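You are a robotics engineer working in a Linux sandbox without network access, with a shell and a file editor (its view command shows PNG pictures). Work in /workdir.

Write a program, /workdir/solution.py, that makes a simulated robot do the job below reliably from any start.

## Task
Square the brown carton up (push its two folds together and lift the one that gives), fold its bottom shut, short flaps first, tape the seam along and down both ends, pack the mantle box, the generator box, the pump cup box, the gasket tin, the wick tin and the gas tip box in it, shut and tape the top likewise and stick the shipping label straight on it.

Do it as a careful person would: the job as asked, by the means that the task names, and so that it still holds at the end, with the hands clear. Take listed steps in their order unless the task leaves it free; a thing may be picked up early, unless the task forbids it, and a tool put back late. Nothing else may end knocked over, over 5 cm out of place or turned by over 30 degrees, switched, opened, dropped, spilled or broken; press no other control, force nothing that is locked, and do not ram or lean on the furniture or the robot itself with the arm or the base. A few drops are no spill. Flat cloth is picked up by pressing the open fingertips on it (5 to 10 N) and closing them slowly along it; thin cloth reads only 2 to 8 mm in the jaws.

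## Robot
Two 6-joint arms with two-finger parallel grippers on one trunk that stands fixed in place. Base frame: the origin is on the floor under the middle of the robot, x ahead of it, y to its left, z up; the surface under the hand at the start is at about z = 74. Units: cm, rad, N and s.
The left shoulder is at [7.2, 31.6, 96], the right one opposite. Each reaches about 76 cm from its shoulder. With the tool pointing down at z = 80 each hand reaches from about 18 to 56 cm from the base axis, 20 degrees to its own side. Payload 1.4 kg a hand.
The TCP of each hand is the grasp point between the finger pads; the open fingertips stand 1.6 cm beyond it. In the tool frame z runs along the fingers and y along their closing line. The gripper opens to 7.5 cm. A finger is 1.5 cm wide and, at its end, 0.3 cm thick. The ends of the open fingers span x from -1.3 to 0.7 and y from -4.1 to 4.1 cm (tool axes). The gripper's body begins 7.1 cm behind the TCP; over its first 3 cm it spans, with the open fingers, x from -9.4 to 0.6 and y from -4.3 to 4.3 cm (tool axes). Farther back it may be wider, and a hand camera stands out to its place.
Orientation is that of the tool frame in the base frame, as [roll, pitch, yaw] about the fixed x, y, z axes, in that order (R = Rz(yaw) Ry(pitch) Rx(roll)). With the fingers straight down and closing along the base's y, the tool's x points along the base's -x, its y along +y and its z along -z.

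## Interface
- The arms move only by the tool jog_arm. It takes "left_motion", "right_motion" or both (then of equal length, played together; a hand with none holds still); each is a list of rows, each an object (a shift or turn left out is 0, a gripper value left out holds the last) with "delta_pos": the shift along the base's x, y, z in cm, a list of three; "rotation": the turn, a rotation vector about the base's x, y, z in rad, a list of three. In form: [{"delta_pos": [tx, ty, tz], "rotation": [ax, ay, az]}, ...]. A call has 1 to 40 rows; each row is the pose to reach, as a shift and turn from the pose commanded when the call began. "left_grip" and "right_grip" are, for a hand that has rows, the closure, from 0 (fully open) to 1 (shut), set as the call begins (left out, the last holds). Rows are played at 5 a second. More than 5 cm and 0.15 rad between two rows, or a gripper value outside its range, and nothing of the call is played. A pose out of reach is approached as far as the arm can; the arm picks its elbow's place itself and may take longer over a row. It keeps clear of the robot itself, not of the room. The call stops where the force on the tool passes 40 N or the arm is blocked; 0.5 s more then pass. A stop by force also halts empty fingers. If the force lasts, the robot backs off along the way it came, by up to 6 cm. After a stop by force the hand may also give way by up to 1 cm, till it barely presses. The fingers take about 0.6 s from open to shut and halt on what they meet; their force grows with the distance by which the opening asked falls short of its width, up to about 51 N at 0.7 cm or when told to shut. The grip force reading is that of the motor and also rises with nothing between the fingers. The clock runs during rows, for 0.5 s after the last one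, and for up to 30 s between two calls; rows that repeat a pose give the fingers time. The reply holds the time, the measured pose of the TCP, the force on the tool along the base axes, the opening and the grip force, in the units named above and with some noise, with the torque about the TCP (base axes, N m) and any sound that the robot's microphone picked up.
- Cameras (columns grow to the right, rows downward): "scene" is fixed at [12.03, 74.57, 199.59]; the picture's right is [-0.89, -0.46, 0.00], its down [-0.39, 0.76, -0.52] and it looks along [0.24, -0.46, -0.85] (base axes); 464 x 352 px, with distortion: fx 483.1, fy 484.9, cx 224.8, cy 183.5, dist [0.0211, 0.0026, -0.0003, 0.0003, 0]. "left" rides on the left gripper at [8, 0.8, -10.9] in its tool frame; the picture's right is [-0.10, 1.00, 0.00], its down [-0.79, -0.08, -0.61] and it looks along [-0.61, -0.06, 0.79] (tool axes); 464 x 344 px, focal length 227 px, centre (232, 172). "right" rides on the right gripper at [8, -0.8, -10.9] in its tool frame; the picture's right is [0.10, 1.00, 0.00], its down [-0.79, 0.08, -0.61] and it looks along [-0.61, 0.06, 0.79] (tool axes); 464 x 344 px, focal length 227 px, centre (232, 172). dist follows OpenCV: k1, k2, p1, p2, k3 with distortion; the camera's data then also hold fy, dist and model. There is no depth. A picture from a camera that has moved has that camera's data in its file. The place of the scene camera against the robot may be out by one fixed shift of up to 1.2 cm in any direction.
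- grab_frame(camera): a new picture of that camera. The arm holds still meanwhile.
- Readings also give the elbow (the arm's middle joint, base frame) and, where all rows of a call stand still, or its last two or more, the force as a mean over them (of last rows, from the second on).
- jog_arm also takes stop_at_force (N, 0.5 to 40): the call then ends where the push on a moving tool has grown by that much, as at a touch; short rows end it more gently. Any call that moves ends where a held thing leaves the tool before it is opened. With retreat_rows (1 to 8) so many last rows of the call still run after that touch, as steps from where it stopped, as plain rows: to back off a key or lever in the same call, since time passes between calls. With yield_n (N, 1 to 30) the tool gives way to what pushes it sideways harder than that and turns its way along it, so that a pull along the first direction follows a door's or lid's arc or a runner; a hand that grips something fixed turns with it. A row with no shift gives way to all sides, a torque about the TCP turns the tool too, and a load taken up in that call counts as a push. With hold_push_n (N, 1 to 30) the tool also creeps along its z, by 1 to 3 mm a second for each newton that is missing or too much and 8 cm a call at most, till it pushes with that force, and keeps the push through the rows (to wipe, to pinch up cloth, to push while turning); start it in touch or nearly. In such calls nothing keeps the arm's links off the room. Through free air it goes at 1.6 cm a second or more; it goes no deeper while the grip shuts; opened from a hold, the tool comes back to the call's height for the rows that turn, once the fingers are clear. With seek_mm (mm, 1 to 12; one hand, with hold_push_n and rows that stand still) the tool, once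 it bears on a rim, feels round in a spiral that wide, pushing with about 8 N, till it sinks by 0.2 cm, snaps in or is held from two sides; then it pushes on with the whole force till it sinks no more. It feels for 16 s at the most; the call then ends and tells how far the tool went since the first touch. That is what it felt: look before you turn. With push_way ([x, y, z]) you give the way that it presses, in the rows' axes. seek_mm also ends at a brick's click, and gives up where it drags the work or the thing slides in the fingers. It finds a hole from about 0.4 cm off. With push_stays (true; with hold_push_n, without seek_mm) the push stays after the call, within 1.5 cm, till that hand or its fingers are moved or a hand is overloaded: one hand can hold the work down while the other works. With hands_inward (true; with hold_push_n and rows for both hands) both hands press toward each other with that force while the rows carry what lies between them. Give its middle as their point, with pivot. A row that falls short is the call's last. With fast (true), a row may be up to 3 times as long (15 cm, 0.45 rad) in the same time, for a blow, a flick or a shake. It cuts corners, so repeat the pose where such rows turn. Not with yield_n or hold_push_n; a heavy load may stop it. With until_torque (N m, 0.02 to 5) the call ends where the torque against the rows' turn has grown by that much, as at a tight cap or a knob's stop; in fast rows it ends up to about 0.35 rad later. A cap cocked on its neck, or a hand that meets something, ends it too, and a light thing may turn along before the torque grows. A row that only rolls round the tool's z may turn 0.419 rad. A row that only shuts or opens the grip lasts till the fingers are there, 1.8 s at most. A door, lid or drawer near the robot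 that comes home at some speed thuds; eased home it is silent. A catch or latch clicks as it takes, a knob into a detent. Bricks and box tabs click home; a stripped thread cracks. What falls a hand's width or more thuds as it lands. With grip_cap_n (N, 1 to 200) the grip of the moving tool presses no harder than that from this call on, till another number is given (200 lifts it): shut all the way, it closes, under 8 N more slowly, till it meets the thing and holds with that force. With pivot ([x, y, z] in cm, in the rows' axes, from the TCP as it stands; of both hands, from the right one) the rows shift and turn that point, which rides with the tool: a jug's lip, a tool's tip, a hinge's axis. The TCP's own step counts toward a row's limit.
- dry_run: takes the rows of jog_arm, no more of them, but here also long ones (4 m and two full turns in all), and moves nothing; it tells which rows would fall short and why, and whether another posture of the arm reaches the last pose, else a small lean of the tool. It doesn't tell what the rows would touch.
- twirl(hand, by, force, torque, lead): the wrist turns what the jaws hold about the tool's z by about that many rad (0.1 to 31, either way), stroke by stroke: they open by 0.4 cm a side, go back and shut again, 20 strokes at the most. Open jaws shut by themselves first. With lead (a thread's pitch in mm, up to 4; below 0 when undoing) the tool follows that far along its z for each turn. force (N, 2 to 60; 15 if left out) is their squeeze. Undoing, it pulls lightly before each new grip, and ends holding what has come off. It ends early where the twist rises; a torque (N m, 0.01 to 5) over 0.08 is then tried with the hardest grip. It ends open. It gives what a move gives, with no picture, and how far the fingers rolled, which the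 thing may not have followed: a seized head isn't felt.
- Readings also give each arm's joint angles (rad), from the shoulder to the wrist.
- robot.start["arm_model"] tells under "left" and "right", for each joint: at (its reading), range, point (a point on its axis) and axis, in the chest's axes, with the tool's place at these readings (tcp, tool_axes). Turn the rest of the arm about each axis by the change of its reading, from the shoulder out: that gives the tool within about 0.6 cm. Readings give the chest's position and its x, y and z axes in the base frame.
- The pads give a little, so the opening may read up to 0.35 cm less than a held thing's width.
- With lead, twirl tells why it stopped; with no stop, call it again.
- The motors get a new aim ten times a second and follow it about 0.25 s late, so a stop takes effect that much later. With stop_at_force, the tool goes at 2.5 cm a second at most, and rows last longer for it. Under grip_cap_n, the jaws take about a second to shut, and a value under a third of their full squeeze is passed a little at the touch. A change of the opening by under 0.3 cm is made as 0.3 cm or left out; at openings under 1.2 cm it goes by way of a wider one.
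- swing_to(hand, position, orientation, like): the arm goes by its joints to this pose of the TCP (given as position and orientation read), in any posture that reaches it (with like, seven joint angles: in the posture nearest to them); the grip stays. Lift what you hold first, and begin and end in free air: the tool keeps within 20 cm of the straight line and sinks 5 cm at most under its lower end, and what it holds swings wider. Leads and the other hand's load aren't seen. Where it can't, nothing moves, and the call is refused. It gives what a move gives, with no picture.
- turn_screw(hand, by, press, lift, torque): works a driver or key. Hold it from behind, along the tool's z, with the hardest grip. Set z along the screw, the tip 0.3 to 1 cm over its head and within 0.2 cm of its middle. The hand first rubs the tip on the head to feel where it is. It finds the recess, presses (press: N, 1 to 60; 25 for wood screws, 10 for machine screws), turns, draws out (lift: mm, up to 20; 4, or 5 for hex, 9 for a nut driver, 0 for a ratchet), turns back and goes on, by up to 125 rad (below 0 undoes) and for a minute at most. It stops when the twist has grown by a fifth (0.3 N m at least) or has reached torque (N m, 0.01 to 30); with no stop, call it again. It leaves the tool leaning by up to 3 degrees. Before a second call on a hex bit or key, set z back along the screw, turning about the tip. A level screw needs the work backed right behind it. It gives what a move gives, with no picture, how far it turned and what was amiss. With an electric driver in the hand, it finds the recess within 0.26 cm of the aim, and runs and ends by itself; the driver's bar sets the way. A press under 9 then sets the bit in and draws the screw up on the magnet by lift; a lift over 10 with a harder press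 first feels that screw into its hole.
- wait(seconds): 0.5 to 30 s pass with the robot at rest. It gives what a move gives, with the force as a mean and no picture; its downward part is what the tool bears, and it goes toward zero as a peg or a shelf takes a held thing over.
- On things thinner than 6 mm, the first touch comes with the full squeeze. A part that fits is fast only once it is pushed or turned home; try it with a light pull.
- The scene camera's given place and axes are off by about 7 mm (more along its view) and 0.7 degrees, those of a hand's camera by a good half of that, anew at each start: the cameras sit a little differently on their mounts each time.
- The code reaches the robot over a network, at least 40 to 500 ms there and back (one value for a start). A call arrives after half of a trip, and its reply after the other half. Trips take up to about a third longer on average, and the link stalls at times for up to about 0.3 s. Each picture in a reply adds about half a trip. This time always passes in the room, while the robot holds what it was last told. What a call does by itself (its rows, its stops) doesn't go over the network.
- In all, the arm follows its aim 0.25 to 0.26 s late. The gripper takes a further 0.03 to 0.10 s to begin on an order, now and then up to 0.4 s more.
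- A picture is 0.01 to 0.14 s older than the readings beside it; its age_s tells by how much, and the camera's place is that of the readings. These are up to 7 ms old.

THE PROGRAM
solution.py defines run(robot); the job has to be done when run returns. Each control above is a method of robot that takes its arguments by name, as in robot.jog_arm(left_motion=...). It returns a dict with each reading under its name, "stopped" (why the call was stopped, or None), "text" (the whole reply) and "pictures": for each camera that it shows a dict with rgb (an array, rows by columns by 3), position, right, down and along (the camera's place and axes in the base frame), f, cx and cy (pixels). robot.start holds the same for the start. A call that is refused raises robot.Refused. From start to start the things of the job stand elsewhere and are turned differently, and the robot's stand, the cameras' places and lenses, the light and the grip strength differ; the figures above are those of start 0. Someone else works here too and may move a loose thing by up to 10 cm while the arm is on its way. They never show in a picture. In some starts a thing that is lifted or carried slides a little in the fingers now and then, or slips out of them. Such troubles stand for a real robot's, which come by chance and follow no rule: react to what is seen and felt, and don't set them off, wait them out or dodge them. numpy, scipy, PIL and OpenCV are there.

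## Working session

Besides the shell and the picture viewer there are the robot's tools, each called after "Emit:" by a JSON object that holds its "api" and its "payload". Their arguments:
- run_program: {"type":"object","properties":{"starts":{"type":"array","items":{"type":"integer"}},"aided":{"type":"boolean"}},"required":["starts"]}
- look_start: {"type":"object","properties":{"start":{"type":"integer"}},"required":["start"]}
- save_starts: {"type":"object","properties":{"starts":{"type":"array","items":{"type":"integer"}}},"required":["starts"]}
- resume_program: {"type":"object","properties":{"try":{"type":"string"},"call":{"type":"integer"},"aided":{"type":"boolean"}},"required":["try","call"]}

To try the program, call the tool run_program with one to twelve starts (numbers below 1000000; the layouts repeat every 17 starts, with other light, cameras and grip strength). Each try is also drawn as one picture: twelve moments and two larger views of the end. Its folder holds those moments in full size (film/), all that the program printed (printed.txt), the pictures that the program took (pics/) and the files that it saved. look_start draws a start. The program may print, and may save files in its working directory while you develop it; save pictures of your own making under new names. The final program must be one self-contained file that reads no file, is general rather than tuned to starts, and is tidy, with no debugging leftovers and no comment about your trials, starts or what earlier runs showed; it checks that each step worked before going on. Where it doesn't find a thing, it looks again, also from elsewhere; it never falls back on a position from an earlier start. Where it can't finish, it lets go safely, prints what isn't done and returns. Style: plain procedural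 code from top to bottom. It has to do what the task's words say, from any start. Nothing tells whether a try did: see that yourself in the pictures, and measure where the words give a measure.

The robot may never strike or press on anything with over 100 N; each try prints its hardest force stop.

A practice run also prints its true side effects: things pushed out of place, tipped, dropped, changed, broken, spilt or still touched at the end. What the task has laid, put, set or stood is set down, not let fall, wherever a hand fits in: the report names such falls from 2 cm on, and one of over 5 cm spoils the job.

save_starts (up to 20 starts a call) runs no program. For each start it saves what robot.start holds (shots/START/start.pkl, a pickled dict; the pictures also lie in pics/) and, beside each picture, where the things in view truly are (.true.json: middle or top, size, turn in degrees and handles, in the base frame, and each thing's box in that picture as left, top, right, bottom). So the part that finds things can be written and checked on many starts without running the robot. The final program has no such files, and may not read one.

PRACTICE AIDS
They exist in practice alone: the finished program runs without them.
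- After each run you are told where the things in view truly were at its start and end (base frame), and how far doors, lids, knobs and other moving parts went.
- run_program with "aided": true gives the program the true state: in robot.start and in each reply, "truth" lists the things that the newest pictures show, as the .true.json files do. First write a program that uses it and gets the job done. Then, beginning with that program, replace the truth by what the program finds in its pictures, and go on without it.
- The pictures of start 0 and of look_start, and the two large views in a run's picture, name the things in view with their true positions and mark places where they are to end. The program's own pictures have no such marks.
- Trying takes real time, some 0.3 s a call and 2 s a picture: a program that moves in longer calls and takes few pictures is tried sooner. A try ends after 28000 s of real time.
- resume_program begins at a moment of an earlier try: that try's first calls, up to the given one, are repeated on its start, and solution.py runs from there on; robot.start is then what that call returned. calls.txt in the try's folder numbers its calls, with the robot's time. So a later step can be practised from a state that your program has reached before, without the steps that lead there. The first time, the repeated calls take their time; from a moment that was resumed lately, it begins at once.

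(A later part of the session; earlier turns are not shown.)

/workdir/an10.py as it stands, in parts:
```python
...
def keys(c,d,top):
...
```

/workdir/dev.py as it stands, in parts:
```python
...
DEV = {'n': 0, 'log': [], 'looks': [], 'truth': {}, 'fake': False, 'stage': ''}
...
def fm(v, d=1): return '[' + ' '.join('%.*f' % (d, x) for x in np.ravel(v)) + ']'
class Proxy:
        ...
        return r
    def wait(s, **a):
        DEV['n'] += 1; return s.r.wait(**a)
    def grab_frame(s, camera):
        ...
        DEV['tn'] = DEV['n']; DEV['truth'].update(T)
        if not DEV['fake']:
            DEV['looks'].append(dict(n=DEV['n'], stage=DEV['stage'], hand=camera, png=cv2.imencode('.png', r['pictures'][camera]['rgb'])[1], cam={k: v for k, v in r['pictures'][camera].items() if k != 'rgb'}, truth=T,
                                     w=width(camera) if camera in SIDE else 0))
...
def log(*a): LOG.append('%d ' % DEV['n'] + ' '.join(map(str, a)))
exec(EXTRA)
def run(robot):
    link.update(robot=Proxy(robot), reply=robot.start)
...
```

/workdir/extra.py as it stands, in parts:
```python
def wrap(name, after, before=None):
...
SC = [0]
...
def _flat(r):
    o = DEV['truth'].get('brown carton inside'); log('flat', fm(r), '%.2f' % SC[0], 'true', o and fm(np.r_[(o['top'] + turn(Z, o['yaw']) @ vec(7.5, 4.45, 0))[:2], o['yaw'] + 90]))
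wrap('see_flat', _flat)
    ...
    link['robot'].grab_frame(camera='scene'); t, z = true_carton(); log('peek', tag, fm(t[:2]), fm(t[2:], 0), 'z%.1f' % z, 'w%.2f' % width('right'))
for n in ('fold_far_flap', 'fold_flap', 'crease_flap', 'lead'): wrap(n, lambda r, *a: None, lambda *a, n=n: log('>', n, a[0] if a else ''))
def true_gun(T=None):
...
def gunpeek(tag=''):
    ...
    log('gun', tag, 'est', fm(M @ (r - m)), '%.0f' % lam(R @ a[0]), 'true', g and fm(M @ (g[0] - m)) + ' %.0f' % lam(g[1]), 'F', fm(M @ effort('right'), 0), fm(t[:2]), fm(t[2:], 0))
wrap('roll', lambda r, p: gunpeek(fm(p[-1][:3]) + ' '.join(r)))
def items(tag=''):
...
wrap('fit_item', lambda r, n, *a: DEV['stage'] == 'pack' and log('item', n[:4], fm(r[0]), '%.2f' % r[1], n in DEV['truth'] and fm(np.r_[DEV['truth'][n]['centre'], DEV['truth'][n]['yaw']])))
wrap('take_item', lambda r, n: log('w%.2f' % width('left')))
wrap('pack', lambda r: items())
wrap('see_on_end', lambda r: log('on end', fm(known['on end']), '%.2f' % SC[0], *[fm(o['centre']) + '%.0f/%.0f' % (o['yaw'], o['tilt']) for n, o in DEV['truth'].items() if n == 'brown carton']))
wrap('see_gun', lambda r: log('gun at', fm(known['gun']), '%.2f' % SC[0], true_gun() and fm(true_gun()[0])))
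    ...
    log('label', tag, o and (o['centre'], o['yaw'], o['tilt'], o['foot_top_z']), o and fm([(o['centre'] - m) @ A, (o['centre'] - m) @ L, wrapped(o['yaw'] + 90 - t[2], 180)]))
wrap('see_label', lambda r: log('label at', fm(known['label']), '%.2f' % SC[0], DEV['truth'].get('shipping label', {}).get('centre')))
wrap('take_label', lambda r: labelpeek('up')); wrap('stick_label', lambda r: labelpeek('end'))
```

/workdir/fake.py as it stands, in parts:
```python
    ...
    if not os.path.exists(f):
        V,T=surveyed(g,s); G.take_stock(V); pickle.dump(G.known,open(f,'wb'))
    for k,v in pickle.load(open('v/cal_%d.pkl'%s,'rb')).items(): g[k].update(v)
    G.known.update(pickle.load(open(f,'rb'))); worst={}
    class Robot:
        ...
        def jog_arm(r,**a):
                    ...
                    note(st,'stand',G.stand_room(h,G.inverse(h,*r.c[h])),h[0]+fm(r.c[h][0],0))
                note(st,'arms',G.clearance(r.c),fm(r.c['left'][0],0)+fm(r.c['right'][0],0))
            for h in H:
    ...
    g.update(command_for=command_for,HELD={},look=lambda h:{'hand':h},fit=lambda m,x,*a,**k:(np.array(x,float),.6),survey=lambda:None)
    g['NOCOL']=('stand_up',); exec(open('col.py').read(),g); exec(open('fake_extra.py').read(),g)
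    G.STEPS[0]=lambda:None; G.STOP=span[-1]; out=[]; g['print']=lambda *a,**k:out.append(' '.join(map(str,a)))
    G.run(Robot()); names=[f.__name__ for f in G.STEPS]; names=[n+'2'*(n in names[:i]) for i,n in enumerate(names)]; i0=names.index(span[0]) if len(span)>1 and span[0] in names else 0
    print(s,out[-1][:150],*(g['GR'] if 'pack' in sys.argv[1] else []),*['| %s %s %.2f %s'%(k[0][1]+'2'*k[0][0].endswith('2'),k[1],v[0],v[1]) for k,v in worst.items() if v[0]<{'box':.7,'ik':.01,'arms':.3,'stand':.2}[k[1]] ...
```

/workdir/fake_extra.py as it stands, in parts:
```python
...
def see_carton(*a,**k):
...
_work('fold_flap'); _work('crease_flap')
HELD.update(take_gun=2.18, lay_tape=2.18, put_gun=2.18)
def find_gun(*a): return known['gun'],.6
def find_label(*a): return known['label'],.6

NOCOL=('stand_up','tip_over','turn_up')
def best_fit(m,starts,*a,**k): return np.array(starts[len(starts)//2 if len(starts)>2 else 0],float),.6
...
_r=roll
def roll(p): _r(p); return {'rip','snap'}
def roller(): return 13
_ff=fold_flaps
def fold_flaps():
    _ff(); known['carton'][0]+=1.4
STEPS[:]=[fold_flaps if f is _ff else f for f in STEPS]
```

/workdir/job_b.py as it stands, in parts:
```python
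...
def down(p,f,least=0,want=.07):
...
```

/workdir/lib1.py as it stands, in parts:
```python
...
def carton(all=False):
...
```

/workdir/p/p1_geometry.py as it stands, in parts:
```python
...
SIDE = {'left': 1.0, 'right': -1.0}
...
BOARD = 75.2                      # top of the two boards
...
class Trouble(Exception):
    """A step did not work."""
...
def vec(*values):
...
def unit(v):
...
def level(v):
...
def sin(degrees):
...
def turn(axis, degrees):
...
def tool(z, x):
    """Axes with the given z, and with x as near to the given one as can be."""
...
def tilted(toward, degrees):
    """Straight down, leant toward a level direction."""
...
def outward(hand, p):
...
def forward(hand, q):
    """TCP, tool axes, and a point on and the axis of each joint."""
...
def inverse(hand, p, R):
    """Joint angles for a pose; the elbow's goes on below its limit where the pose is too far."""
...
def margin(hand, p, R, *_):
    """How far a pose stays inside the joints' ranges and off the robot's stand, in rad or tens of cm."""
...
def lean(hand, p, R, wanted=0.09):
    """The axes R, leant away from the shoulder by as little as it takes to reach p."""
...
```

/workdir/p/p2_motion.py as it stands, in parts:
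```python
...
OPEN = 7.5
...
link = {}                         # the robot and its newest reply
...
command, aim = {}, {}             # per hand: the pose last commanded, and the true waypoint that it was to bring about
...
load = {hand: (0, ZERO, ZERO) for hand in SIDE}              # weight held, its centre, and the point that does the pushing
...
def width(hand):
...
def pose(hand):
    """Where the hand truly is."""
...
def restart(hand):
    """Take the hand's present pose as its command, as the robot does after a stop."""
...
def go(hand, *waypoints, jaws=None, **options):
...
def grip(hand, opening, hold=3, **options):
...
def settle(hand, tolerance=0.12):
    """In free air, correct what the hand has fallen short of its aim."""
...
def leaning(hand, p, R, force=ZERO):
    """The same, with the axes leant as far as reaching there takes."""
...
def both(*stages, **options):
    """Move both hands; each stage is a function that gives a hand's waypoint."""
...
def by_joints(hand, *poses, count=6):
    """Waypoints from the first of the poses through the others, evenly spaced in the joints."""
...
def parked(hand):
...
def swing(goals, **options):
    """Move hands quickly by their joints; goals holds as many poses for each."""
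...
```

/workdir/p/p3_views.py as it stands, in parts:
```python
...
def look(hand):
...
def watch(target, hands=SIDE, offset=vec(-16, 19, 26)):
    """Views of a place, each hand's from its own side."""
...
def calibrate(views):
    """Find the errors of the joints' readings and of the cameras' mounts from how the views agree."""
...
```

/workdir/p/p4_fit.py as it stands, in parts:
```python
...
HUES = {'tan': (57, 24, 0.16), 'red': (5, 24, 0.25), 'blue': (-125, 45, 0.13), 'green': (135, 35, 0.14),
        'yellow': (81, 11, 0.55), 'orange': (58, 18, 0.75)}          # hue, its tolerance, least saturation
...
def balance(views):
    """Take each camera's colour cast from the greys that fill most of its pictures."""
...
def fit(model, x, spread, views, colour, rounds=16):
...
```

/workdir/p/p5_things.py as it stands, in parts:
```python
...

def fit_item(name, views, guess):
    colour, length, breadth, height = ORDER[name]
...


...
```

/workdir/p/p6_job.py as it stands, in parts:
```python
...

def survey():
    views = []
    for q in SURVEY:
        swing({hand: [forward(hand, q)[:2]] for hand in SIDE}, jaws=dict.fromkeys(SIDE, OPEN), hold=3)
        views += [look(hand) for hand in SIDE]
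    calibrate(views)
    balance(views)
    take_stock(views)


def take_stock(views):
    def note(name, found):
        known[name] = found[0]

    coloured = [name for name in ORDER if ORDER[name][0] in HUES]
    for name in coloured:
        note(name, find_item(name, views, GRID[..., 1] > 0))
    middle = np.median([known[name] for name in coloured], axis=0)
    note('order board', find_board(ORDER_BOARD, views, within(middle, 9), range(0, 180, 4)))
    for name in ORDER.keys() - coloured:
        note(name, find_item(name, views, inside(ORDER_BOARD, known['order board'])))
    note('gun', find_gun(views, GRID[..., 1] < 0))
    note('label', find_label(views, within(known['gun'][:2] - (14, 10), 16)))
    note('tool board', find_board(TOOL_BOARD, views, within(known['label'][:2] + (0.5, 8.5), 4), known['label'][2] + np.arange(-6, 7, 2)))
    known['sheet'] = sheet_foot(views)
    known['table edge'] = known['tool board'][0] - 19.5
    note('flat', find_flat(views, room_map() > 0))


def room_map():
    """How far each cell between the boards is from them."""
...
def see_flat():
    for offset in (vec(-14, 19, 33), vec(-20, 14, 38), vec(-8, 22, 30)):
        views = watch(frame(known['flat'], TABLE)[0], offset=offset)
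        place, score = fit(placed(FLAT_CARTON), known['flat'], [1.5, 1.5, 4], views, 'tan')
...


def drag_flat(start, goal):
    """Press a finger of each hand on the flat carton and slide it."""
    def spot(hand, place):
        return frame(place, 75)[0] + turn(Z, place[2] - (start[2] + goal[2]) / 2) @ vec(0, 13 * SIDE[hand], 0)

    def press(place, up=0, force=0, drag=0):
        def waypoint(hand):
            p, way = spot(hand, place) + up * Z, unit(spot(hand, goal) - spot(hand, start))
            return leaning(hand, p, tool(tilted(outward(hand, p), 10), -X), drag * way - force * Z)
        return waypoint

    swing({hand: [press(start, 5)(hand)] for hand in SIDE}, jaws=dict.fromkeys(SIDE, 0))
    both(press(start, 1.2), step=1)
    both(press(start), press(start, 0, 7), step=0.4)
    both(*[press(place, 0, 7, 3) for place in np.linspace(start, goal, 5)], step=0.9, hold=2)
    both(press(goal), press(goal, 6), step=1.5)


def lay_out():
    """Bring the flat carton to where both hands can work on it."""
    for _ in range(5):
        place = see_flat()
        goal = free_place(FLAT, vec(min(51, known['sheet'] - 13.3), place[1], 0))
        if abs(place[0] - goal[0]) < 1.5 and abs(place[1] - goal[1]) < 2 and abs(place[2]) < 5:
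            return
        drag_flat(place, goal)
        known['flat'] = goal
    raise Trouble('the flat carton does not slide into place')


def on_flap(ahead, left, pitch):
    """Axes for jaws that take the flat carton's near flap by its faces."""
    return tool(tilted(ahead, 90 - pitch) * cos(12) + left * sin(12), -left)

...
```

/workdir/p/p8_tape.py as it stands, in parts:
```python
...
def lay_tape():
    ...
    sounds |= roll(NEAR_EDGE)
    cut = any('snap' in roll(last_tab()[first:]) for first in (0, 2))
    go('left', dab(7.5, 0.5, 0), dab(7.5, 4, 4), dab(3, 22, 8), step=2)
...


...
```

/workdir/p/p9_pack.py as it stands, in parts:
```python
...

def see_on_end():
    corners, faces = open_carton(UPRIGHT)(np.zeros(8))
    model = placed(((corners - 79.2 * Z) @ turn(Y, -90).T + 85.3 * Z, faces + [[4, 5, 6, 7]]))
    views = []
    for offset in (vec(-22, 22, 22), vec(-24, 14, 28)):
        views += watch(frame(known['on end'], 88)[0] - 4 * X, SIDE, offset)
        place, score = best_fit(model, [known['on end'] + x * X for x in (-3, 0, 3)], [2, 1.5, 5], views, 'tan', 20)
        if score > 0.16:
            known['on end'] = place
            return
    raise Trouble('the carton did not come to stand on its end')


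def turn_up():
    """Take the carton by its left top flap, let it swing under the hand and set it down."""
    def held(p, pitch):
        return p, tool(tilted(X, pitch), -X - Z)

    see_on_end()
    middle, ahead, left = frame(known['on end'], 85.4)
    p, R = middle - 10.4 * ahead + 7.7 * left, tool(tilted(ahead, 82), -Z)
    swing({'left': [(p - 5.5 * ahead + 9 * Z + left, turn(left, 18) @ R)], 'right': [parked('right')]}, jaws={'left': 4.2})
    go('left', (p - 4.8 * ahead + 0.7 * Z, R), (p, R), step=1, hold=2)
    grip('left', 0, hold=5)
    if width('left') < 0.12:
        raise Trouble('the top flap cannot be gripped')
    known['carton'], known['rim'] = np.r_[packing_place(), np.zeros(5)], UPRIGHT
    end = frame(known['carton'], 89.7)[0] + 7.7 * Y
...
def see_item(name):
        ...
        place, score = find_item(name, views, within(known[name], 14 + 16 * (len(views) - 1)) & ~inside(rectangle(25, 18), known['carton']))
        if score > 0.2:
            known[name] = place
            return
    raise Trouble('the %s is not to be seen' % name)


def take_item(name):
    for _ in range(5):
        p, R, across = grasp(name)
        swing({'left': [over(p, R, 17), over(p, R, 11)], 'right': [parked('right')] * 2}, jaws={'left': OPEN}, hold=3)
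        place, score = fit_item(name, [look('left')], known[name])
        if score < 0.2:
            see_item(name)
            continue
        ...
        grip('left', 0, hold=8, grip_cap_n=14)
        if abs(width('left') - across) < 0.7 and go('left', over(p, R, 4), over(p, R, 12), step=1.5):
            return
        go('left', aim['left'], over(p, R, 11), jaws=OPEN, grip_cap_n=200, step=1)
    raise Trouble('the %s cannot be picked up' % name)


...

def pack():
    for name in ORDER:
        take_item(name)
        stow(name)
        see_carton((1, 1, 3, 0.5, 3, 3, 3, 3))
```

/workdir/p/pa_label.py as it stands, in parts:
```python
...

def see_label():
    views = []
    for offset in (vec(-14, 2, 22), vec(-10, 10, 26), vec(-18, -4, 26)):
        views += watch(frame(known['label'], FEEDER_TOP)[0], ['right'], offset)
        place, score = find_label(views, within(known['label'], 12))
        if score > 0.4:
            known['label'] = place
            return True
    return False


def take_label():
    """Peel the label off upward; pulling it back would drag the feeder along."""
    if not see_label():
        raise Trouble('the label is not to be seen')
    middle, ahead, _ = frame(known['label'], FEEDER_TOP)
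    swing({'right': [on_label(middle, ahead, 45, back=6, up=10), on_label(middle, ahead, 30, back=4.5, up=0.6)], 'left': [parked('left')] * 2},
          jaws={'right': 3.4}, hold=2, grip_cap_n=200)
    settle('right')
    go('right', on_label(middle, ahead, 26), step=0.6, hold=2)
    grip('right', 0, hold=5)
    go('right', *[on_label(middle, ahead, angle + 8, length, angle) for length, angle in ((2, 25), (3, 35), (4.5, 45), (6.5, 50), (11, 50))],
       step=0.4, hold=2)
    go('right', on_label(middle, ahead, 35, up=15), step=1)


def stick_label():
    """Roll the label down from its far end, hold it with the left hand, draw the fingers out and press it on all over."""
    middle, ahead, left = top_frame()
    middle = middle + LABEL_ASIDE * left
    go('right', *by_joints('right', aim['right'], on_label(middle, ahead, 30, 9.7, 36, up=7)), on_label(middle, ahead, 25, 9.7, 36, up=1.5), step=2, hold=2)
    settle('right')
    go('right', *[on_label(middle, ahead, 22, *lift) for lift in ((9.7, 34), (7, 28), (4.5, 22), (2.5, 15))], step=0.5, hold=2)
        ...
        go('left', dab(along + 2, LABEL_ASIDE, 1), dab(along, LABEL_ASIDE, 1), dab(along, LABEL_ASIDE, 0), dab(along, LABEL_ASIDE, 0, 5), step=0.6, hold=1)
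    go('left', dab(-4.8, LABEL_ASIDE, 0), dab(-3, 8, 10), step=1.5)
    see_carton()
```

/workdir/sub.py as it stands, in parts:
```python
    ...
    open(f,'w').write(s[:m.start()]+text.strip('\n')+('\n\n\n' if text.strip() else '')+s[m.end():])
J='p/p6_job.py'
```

```bash
cd /workdir; python3 - <<'E'
from sub import *
sub('p/p8_tape.py',"for first in (0, 2))","for first in (0, 1))")
F='p/p9_pack.py'
redef(F,'see_on_end','''def see_on_end():
    """Whether the carton is seen to stand on its end."""
    corners, faces = open_carton(UPRIGHT)(np.zeros(8))
    model = placed(((corners - 79.2 * Z) @ turn(Y, -90).T + 85.3 * Z, faces + [[4, 5, 6, 7]]))
    views = []
    for offset in (vec(-22, 22, 22), vec(-24, 14, 28)):
        views += watch(frame(known['on end'], 88)[0] - 4 * X, SIDE, offset)
        place, score = best_fit(model, [known['on end'] + x * X for x in (-3, 0, 3)], [2, 1.5, 5], views, 'tan', 20)
        if score > 0.16:
            known['on end'] = place
            return True
    return False


def take_top_flap():
    """Grip the left top flap of the carton that stands on its end. Tells whether that worked."""
    middle, ahead, left = frame(known['on end'], 85.4)
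    p, R = middle - 10.4 * ahead + 7.7 * left, tool(tilted(ahead, 82), -Z)
    before, above = (p - 4.8 * ahead + 0.7 * Z, R), (p - 5.5 * ahead + 9 * Z + left, turn(left, 18) @ R)
    swing({'left': [above], 'right': [parked('right')]}, jaws={'left': 4.2})
    go('left', before, (p, R), step=1, hold=2)
    grip('left', 0, hold=5)
    if width('left') > 0.12:
        return True
    go('left', before, above, jaws=4.2, step=1)
    return False
''')
redef(F,'turn_up','''def set_upright():
    """Let the carton swing under the hand that holds its top flap, and set it down."""
    def held(p, pitch):
        return p, tool(tilted(X, pitch), -X - Z)

    known['carton'], known['rim'] = np.r_[packing_place(), np.zeros(5)], UPRIGHT
    (p, R, _), end = aim['left'], frame(known['carton'], 89.7)[0] + 7.7 * Y
    go('left', (p + 3 * Z, R), held(vec(39, (p[1] + end[1]) / 2, 92), 55), held(vec(40.5, end[1] - 1, 94), 25),
       (end + 2.5 * Z, lean('left', *held(end + 2.5 * Z, 0), 0.04)), step=1, angle=0.05)
    go('left', (end - 0.4 * Z, lean('left', *held(end, -3), 0.04)), step=0.5, hold=2)
    grip('left', 3)
    go('left', held(end + 7 * Z, 15))
    see_carton((2, 2, 5, 1, 4, 4, 4, 5))


def turn_over():
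    for _ in range(3):
        tip_over()
        if see_on_end():
            break
        see_carton((3, 3, 8, 0.5, 0.1, 0.1, 0.1, 0.1))
    else:
        raise Trouble('the carton does not tip onto its end')
    if not any((attempt == 0 or see_on_end()) and take_top_flap() for attempt in range(3)):
        raise Trouble('the top flap cannot be gripped')
    set_upright()
''')
sub(F,'''        if score > 0.2:
            known[name] = place
            return
    raise Trouble('the %s is not''','''        if score > least_score(name):
            known[name] = place
            return
    raise Trouble('the %s is not''',"        if score < 0.2:\n            see_item","        if score < least_score(name):\n            see_item",
'''def take_item(name):
''','''def take_item(name):
    """Pick an item up; gives the pitch that the hand took it with."""
''','''        if abs(width('left') - across) < 0.7 and go('left', over(p, R, 4), over(p, R, 12), step=1.5):
            return
''','''        if abs(width('left') - across) < 0.7 and go('left', over(p, R, 4), over(p, R, 12), step=1.5):
            return math.degrees(math.asin(-R[2, 0]))
''')
redef(F,'stow','''def stow(name, taken_pitch):
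    """Lower the held item through the middle of the opening, where the hand fits, and let go of it in its slot.

    Tells whether it is in the carton. An item that hangs askew lands on its far edge and falls back, so it is let go farther on.
    """
    along, aside, height, pitch, _ = SLOTS[name]
    slant, entry = np.clip(taken_pitch - pitch, -10, 35), 0.2 + 0.163 * pitch
    along, height = along + 0.05 * slant, height + 0.02 * abs(slant) * (height > 79)

    def at(x, y, z):
        p = middle + x * ahead + y * left + z * Z
        options = [(p, tool(tilted(ahead, angle), -ahead)) for angle in range(pitch, 45)]
        return max(options, key=lambda option: min(margin('left', *option), 0.06))

    for _ in range(3):
        middle, ahead, left = frame(known['carton'])
        way = [at(entry, aside / 2, z) for z in (98, 94, 90, 87, 84)] + [at(entry, aside, 83.3), at((entry + along) / 2, aside, 81.5)]
        if go('left', *by_joints('left', aim['left'], at(-2, 17, 99)), way[0], step=2.2, angle=0.1):
            go('left', *way[1:], at(along, aside, height), step=0.8, angle=0.05, hold=2)
        p = aim['left'][0]
        over_opening = abs((p - middle) @ ahead) < 8 and abs((p - middle) @ left) < 5
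        let_go = width('left') < 1.5 or over_opening and p[2] < height + 3
        if let_go:
            grip('left', min(OPEN, width('left') + 1), grip_cap_n=200)
        if over_opening:
            go('left', *[waypoint for waypoint in way[:0:-1] if waypoint[0][2] > p[2]], way[0], step=1.3, angle=0.07)
        see_carton((1, 1, 3, 0.5, 3, 3, 3, 3), SIDE if let_go else ['right'])
        if let_go:
            return over_opening
    raise Trouble('the %s does not go into the carton' % name)
''')
redef(F,'pack','''def pack():
    for name in ORDER:
        if not any(stow(name, take_item(name)) for _ in range(3)):
            raise Trouble('the %s keeps slipping from the fingers' % name)
''')
sub('p/p5_things.py','''def fit_item(''','''def least_score(name):
    return 0.13 if ORDER[name][0] == 'black' else 0.2


def fit_item(''')
F='p/pa_label.py'
redef(F,'see_label','''def see_label():
    views = []
    for offset in (vec(-14, -5, 22), vec(-10, -12, 26), vec(-18, -9, 26)):
        views += watch(frame(known['label'], FEEDER_TOP)[0], ['right'], offset)
        place, score = find_label(views, within(known['label'], 13))
        if score > 0.4:
            known['label'] = place
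            return
    raise Trouble('the label is not to be seen')
''')
redef(F,'take_label','''def take_label():
    """Peel the label off upward; pulling it back would drag the feeder along."""
    for _ in range(4):
        see_label()
        middle, ahead, _ = frame(known['label'], FEEDER_TOP)
        swing({'right': [on_label(middle, ahead, 45, back=6, up=10)], 'left': [parked('left')]}, jaws={'right': 3.4}, hold=3, grip_cap_n=200)
        place, score = find_label([look('right')], within(known['label'], 13))
        if score < 0.3 or np.linalg.norm(place[:2] - known['label'][:2]) > 1.2:
            continue
        if not swing({'right': [on_label(middle, ahead, 30, back=4.5, up=0.6)]}, hold=2):
            continue
        settle('right')
        go('right', on_label(middle, ahead, 26), step=0.6, hold=2)
        grip('right', 0, hold=5)
        go('right', *[on_label(middle, ahead, angle + 8, length, angle) for length, angle in ((2, 25), (3, 35), (4.5, 45), (6.5, 50), (11, 50))],
           step=0.4, hold=2)
        go('right', on_label(middle, ahead, 35, up=15), step=1, hold=2)
        if find_label([look('right')], within(known['label'], 13))[1] < 0.3:
            return
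    raise Trouble('the label does not come off its feeder')
''')
sub(F,'''    go('left', dab(-4.8, LABEL_ASIDE, 0), dab(-3, 8, 10), step=1.5)
    see_carton()
''','''    go('left', dab(-4.8, LABEL_ASIDE, 0), dab(-3, 8, 10), step=1.5)


def check_label():
    views = see_carton()
    middle, _, left = top_frame()
    middle = middle + LABEL_ASIDE * left
    place, score = fit(placed(prism(LABEL, middle[2], middle[2])), np.r_[middle[:2], known['carton'][2]], [1.2, 1.2, 6], views, 'white')
    if score < 0.3 or abs(place[2] - known['carton'][2]) > 8:
        raise Trouble('the label does not lie straight on the carton')
''')
F='p/p6_job.py'
redef(F,'survey','''def survey():
    """Look round with both hands, calibrate the arms on these views and find everything; if need be, again from elsewhere."""
    views = []
    for change in (0, 0.1, -0.1):
        for q in SURVEY:
            swing({hand: [forward(hand, q + change * vec(0.5, -0.5, 0, -0.5, 1, -2))[:2]] for hand in SIDE},
                  jaws=dict.fromkeys(SIDE, OPEN), hold=3)
            views = views[-31:] + [look(hand) for hand in SIDE]
        try:
            calibrate(views)
            balance(views)
            return take_stock(views)
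        except Trouble as trouble:
            last_trouble = trouble
    raise last_trouble
''')
redef(F,'take_stock','''def take_stock(views):
    def note(name, found, least=0.25):
        if found[1] < least:
            raise Trouble('the %s is not to be seen' % name)
        known[name] = found[0]

    coloured = [name for name in ORDER if ORDER[name][0] in HUES]
    for name in coloured:
        note(name, find_item(name, views, GRID[..., 1] > 0), least_score(name))
    middle = np.median([known[name] for name in coloured], axis=0)
    note('order board', find_board(ORDER_BOARD, views, within(middle, 9), range(0, 180, 4)))
    for name in ORDER.keys() - coloured:
        note(name, find_item(name, views, inside(ORDER_BOARD, known['order board'])), least_score(name))
    note('gun', find_gun(views, GRID[..., 1] < 0))
    note('label', find_label(views, within(known['gun'][:2] - (14, 10), 16)))
    note('tool board', find_board(TOOL_BOARD, views, within(known['label'][:2] + (0.5, 8.5), 4), known['label'][2] + np.arange(-6, 7, 2)))
    known['sheet'] = sheet_foot(views)
    known['table edge'] = known['tool board'][0] - 19.5
    note('flat carton', find_flat(views, room_map() > 0))
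''')
s=open(F).read().replace("known['flat']","known['flat carton']"); open(F,'w').write(s)
redef(F,'drag_flat','''def drag_flat(start, goal):
    """Press a finger of each hand on the flat carton and slide it, keeping off the boards."""
    mean = (start[2] + goal[2]) / 2
    apart = min(13, 10.3 / max(0.1, abs(sin(mean))))
    way = [start] + [free_place(FLAT, place) for place in np.linspace(start, goal, 7)[1:-1]] + [goal]

    def spot(hand, place):
        return frame(place, 75)[0] + turn(Z, place[2] - mean) @ vec(0, apart * SIDE[hand], 0)

    def press(place, up=0, force=0, drag=0):
        def waypoint(hand):
            p, along = spot(hand, place) + up * Z, unit(spot(hand, goal) - spot(hand, start))
            return leaning(hand, p, tool(tilted(outward(hand, p), 10), -X), drag * along - force * Z)
        return waypoint

    swing({hand: [press(start, 5)(hand)] for hand in SIDE}, jaws=dict.fromkeys(SIDE, 0))
    both(press(start, 1.2), step=1)
    both(press(start), press(start, 0, 7), step=0.4)
    both(*[press(place, 0, 7, 3) for place in way], step=0.9, hold=2)
    both(press(goal), press(goal, 6), step=1.5)
''')
redef(F,'lay_out','''def lay_out():
    """Bring the flat carton to where both hands can work on it. Large turns are made in steps, near the table's edge."""
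    for _ in range(12):
        place = see_flat()
        if abs(place[2]) > 35:
            x = max(39, known['table edge'] + 11)
            goal = free_place(FLAT, vec(x, place[1], place[2] - (35 if abs(place[0] - x) < 3 else 10) * np.sign(place[2])))
        else:
            goal = free_place(FLAT, vec(min(51, known['sheet'] - 13.3), place[1], 0))
        if (np.abs(place - goal) < (1.5, 2, 5)).all():
            return
        drag_flat(place, goal)
        known['flat carton'] = goal
    raise Trouble('the flat carton does not slide into place')
''')
E
cat > p/pz_run.py <<'E'


# ---------------------------------------------------------------- the job

JOB = [('finding the things', [survey]),
       ('squaring the carton', [lay_out, hook_flap, square_up, stand_up, true_up]),
       ('folding the bottom shut', [fold_flaps]),
       ('taping the bottom', [tape_seam]),
       ('turning the carton over', [turn_over]),
       ('packing', [pack]),
       ('folding the top shut', [fold_flaps]),
       ('taping the top', [tape_seam]),
       ('sticking the label on', [take_label, stick_label, check_label])]


def let_go(hand):
    """Set down what the hand still holds, and take it clear."""
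    p, R, _ = aim[hand]
    if hand == 'right' and holds_gun():
        go(hand, (p + 6 * Z, lean(hand, p + 6 * Z, R)))
        put_gun()
    elif width(hand) > 0.12 and link['reply'][hand + '_gripper_force'] > 5:
        low = level(p) + min(p[2], BOARD + 2.5) * Z
        go(hand, (low, lean(hand, low, R)), step=0.5, stop_at_force=6)
    p, R, _ = aim[hand]
    high = level(p) + max(p[2], 102) * Z
    grip(hand, min(OPEN, width(hand) + 2))
    go(hand, (high, lean(hand, high, R)))
    swing({hand: [parked(hand)]}, jaws={hand: OPEN})


def run(robot):
    link.update(robot=robot, reply=robot.start)
    for hand in SIDE:
        restart(hand)
    for done, (_, steps) in enumerate(JOB):
        try:
            for step in steps:
                step()
        except (Trouble, robot.Refused) as trouble:
            print('Stopped: %s. Not done: %s.' % (trouble, ', '.join(name for name, _ in JOB[done:])))
            break
    else:
        print('The carton is packed, taped and labelled.')
    for hand in SIDE:
        try:
            let_go(hand)
        except (Trouble, robot.Refused) as trouble:
            print('The %s hand could not be taken clear: %s.' % (hand, trouble))
E
python3 - <<'E'
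from sub import *
sub('dev.py',"exec(EXTRA)\n","STEPS = [f for _, fs in JOB for f in fs]\nexec(EXTRA)\n",
"    def wait(s, **a):","    def swing_to(s, **a):\n        DEV['n'] += 1; log('! realign'); return s.r.swing_to(**a)\n    def wait(s, **a):",
"    if not DEV['fake']:\n        open('log.txt'","""    if not DEV['fake'] and not STOP:
        DEV['stage'] = 'end'
        for hand in SIDE:
            try: let_go(hand)
            except Exception as e: print('let_go', repr(e))
    if not DEV['fake']:
        open('log.txt'""")
sub('extra.py',"log('flat', fm(r)","log('flat', fm(r)",
"wrap('take_item', lambda r, n: log('w%.2f' % width('left')))","wrap('take_item', lambda r, n: log('w%.2f p%.0f' % (width('left'), r)))\nwrap('tape_contrasts', lambda r: log('tape', fm(100 * r, 0)))\nwrap('find_label', lambda r, *a: log('label seen', fm(r[0]), '%.2f' % r[1]))\nwrap('hold_flaps', lambda r: log('held %.2f' % (pose('left')[0] - aim['left'][0])[2]))\nwrap('check_label', lambda r: log('label score %.2f' % SC[0]))",
"wrap('see_label', lambda r: log('label at', fm(known['label']), '%.2f' % SC[0], DEV['truth'].get('shipping label', {}).get('centre')))\n","",
"'crease_flap', 'lead')","'crease_flap', 'lead', 'slide_to')",
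"wrap('roll', lambda r, p: gunpeek(fm(p[-1][:3]) + ' '.join(r)))","wrap('roll', lambda r, p: gunpeek(fm(p[-1][:3]) + ' '.join(r)) if p in (FAR_WALL, FAR_EDGE, SEAM) else log('heard', *heard))")
sub('fake_extra.py',"HELD.update(take_gun=2.18, lay_tape=2.18, put_gun=2.18)","HELD.update(tape_seam=2.18)","def find_label(*a): return known['label'],.6","def find_label(*a): return known['label'],.6*(width('right')>1)",
"('stand_up','tip_over','turn_up')","('stand_up','turn_over')","def roll(p): _r(p); return {'rip','snap'}\ndef roller(): return 13","def roll(p): _r(p); return {'rip','snap'} if p[-1][0]<-15 else {'rip'}\ndef tape_contrasts(): see_carton(); watch(top_frame()[0]-11.35*top_frame()[1]-3*Z,['left'],vec(-15,12,17)); return np.ones(2)\ndef start_tape(): roll(FAR_WALL); roll(FIRST_TAB)","known['carton'][0]+=1.4","known['carton'][0]+=1.1; TP.append(fm(taping_place(),0)+'%.2f'%taping_room(known['carton']))")
open('fake_extra.py','a').write("TP=[]\n")
sub('fake.py',"G.known.update(pickle.load(open(f,'rb'))); worst={}","G.known.update(pickle.load(open(f,'rb'))); worst={}; G.known['flat carton']=G.known['flat']",
"            note(st,'arms'","""            _,_,J,_=G.forward('right',G.inverse('right',*r.c['right'])); note(st,'wall',min(J[2:5,1]-(5.7,6.3,5.4))-(G.known['label'][1]-12),fm(r.c['right'][0],0))
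                note(st,'arms'""","'stand':.2}","'stand':.2,'wall':.9}","*(g['GR'] if 'pack' in sys.argv[1] else [])","*(g['GR'] if 'pack' in sys.argv[1] else g['TP'])")
E
time ./fk.sh check_label
```

```text
0 DONE 315 0 [39 -5 14]0.06 [42 -5 12]0.07 | stow box 0.15 l body-right[42 1 83] | play2 arms 0.04 [41 1 87][40 -10 88] | play arms -0.06 [46 1 84][36 -3 87]
1 DONE 309 0 [40 -6 12]0.06 [43 -6 10]0.07 | stow box 0.15 l body-right[42 1 83] | play2 arms 0.04 [40 1 85][40 -11 88] | play arms 0.27 [44 2 82][37 -3 86]
2 DONE 315 0 [39 -6 12]0.06 [42 -6 10]0.06 | play arms -0.35 [54 -5 90][35 -7 94] | stow box 0.15 l body-right[42 1 83] | play2 arms -0.38 [54 -5 83][36 -7 87] | stick_label ik -0.02 r[31 -4 86]j3 | play arms -1.03 [45 -0 84][36 -4 85]
3 DONE 315 0 [39 -6 14]0.06 [43 -6 12]0.06 | play arms -0.71 [51 8 92][53 -8 92] | stow box 0.15 l body-right[42 1 83] | play wall 0.79 [29 -55 88] | play arms 0.29 [45 1 83][37 -4 87]
4 DONE 316 0 [39 -6 12]0.06 [42 -6 10]0.07 | play arms -0.57 [52 -6 90][34 -9 94] | play arms 0.03 [51 8 92][52 -8 92] | stow box 0.15 l body-right[42 1 83] | play2 arms -0.55 [52 -6 82][34 -9 87] | play arms -0.99 [44 1 83][36 -4 86]
5 DONE 315 0 [39 -6 12]0.06 [43 -6 10]0.06 | hook_flap ik 0.00 r[38 -16 77]j3 | play stand -0.01 r[38 -16 78] | play arms 0.12 [37 1 93][36 -11 96] | play arms 0.09 [52 8 92][52 -8 93] | stow box 0.15 l body-right[41 -1 83] | play2 arms -0.38 [42 0 86][40 -11 89] | play arms 0.07 [46 0 83][37 -3 87]
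6 DONE 315 0 [39 -6 12]0.06 [42 -6 12]0.06 | stow box 0.15 l body-right[42 1 83] | play2 arms -0.17 [41 -0 87][39 -11 88] | play wall 0.31 [35 -48 88] | play arms -0.52 [46 -0 83][36 -4 87]
7 DONE 333 0 [39 -6 12]0.06 [42 -6 12]0.07 | play arms -1.02 [35 4 95][35 -15 95] | play arms 0.03 [51 8 92][52 -8 92] | stow box 0.15 l body-right[42 1 83] | play2 arms 0.24 [40 0 86][39 -11 88] | play wall 0.77 [39 -52 88] | play arms -1.02 [44 1 83][36 -4 86]
8 DONE 315 0 [39 -6 12]0.06 [44 -6 8]0.06 | stow box 0.15 l body-right[42 1 83]
9 DONE 315 0 [39 -6 12]0.06 [42 -6 10]0.06 | stow box 0.15 l body-right[42 0 83] | take_item/swing box 0.50 l cam-left[45 19 84] | take_item box 0.57 l cam-left[45 19 84] | play2 arms 0.00 [41 -0 87][39 -11 88] | play arms -0.85 [46 -1 84][36 -4 87]
10 DONE 312 0 [39 -6 10]0.07 [40 -6 12]0.06 | stand_up ik -0.02 r[47 -11 99]j4 | stow box 0.15 l body-right[40 -7 83] | play2 arms 0.02 [38 0 86][36 -11 87] | play arms -1.08 [43 0 84][33 -5 84]
11 DONE 315 0 [39 -6 12]0.07 [42 -6 10]0.06 | stow box 0.15 l body-right[42 1 83] | play wall 0.70 [38 -42 88] | play arms -0.42 [45 -0 83][36 -3 86]
12 DONE 315 0 [39 -2 14]0.06 [39 -2 16]0.06 | stand_up ik -0.03 r[35 -1 105]j4 | stow box 0.15 l body-right[42 1 83] | play2 arms -0.24 [38 3 87][36 -9 87] | play wall -0.07 [42 -38 88] | stick_label ik -0.03 r[28 -2 86]j3 | play arms -1.07 [42 4 84][33 -1 86]
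13 DONE 315 0 [39 -6 12]0.06 [44 -6 10]0.07 | play arms 0.22 [52 8 92][52 -8 93] | stow box 0.15 l body-right[42 1 83] | play2 arms 0.03 [43 -0 86][42 -11 89] | play wall -0.25 [42 -52 89] | play arms 0.28 [48 -0 83][38 -3 88]
14 DONE 315 0 [39 -6 12]0.06 [43 -6 10]0.06 | stow box 0.15 l body-right[42 1 83] | play arms 0.12 [46 -0 83][37 -3 86]
15 DONE 316 0 [39 -6 12]0.06 [43 -6 10]0.07 | play arms 0.26 [52 8 92][53 -8 93] | stow box 0.15 l body-right[42 1 83] | play2 arms 0.10 [42 0 86][41 -11 88] | stick_label ik -0.01 r[32 -4 86]j6 | play arms -0.07 [46 0 83][37 -3 87]
16 DONE 315 0 [40 -6 12]0.06 [44 -6 10]0.07 | hook_flap ik -0.03 r[38 -15 77]S | play stand -0.30 r[39 -14 78] | play arms 0.01 [38 1 94][37 -11 96] | play arms 0.21 [52 8 93][52 -8 94] | stow box 0.15 l body-right[42 1 83] | take_item/swing box -0.93 l cam-far[55 18 85] | take_item box -1.07 l cam-far[55 18 85] | play2 arms -0.24 [43 -0 86][41 -11 89] | play arms 0.23 [48 0 83][38 -3 87]
real	2m53.133s
user	5m22.727s
sys	0m0.173s
```

```bash
cd /workdir; ls; wc -l p/*; cat build.py; cat lc.sh
```

```text
__pycache__
an1.py
an10.py
an11.py
an12.py
an13.py
an14.py
an15.py
an16.py
an17.py
an18.py
an2.py
an3.py
an4.py
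an5.py
an6.py
an7.py
an8.py
an9.py
build.py
c0.py
c1.py
c2.py
c3.py
c4.py
c5.py
col.py
cset.py
d1.py
dev.py
dry2.pkl
e1.png
e1.py
e10.py
e11.py
e12.py
e13.py
e14.py
e15.py
e16.py
e17.py
e2.png
e2.py
e20.py
e3.py
e30.png
e4.py
e45.png
e5.py
e6.py
e60.png
e7.py
e8.py
e9.py
extra.py
fake.py
fake_extra.py
fk.sh
h.png
h0.png
h1.png
j_cal.py
job.py
job_a.py
job_b.py
kin.py
lay.py
lc.sh
lg.py
lg.sh
lib0.py
lib1.py
lib2.py
mk.py
mk.sh
mont.py
mosaic.py
off.py
ov.py
p
par.sh
pic.py
pics
rows.py
runs
shots
solution.py
start0
sub.py
t.py
t0.png
t1.png
t2.png
t2.py
t3.png
tabs.py
v
warp.py
  209 p/p1_geometry.py
  187 p/p2_motion.py
  160 p/p3_views.py
  178 p/p4_fit.py
   80 p/p5_things.py
  203 p/p6_job.py
  217 p/p7_fold.py
  218 p/p8_tape.py
  196 p/p9_pack.py
   70 p/pa_label.py
   49 p/pz_run.py
 1767 total
"""python3 build.py [final | run_folder last_stage_done] [stop_stage] -> solution.py"""
import sys,pickle,base64,os,glob,py_compile
src=''.join(open(f).read() for f in sorted(glob.glob('p/p*.py'))); a=sys.argv[1:]; blob=None
if a!=['final']:
    if a and a[0].startswith('runs'):
        st=pickle.load(open(a[0]+'/states.pkl','rb'))[a[1]]; a=a[2:]
        blob=base64.b64encode(pickle.dumps(st)).decode(); print('resume call',st['n'])
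    src+='\nBLOB=%r\nSTOP=%r\nEXTRA=%r\n'%(blob,a[0] if a else None,open('extra.py').read())+open('dev.py').read()
open('solution.py','w').write(src); py_compile.compile('solution.py',doraise=True)
#!/bin/bash
# lc.sh RUN [from call or stage] [regex of lines to keep]: compact log; est shown only when it differs from the truth
python3 - "$@" <<'P'
import sys,glob,re,numpy as np
a=sys.argv+['0','.'][len(sys.argv)-2:]
for d in sorted(glob.glob('runs/%s%s'%(a[1],'' if '_' in a[1] else '_start*')),key=lambda d:int(d.split('start')[1])):
    o=[]; on=a[2].isdigit()
    for l in open(d+'/log.txt'):
        n,l=l.strip().split(' ',1)
        on=on or l=='-- '+a[2]
        if not l.startswith('FAILED') and (not on or a[2].isdigit() and int(n)<int(a[2]) or not re.search(a[3],l)): continue
        if l.startswith('carton'):
            w=l.replace('[',' ').replace(']',' ').split(); e=np.array(w[1:9],float); t=np.array(w[11:19],float)
            bad=(np.abs(e-t)>(.8,.8,3,4,28,28,10,10)).any() or float(w[9])<.18
            l=l[7:] if bad else '(%.1f %.1f %.0f %.0f)'%tuple(t[:4])+' '.join('%.0f'%a for a in t[4:])
        elif l.startswith('flat'): l='flat'
        elif l.startswith('>'): l=l.replace('_flap','').replace("{'",'').replace("'",'').replace('}','').replace(' ','')
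        elif l.startswith('--'): l=l[3:].upper()
        o.append(('\n  ' if l.startswith(('gun [','item')) else '')+(n+':' if l[0] in '([!' else '')+l[:130])
    s=' '.join(o); print('==',d.split('start')[1],s if len(s)<3500 else s[:1700]+' ... '+s[-1700:])
P
```

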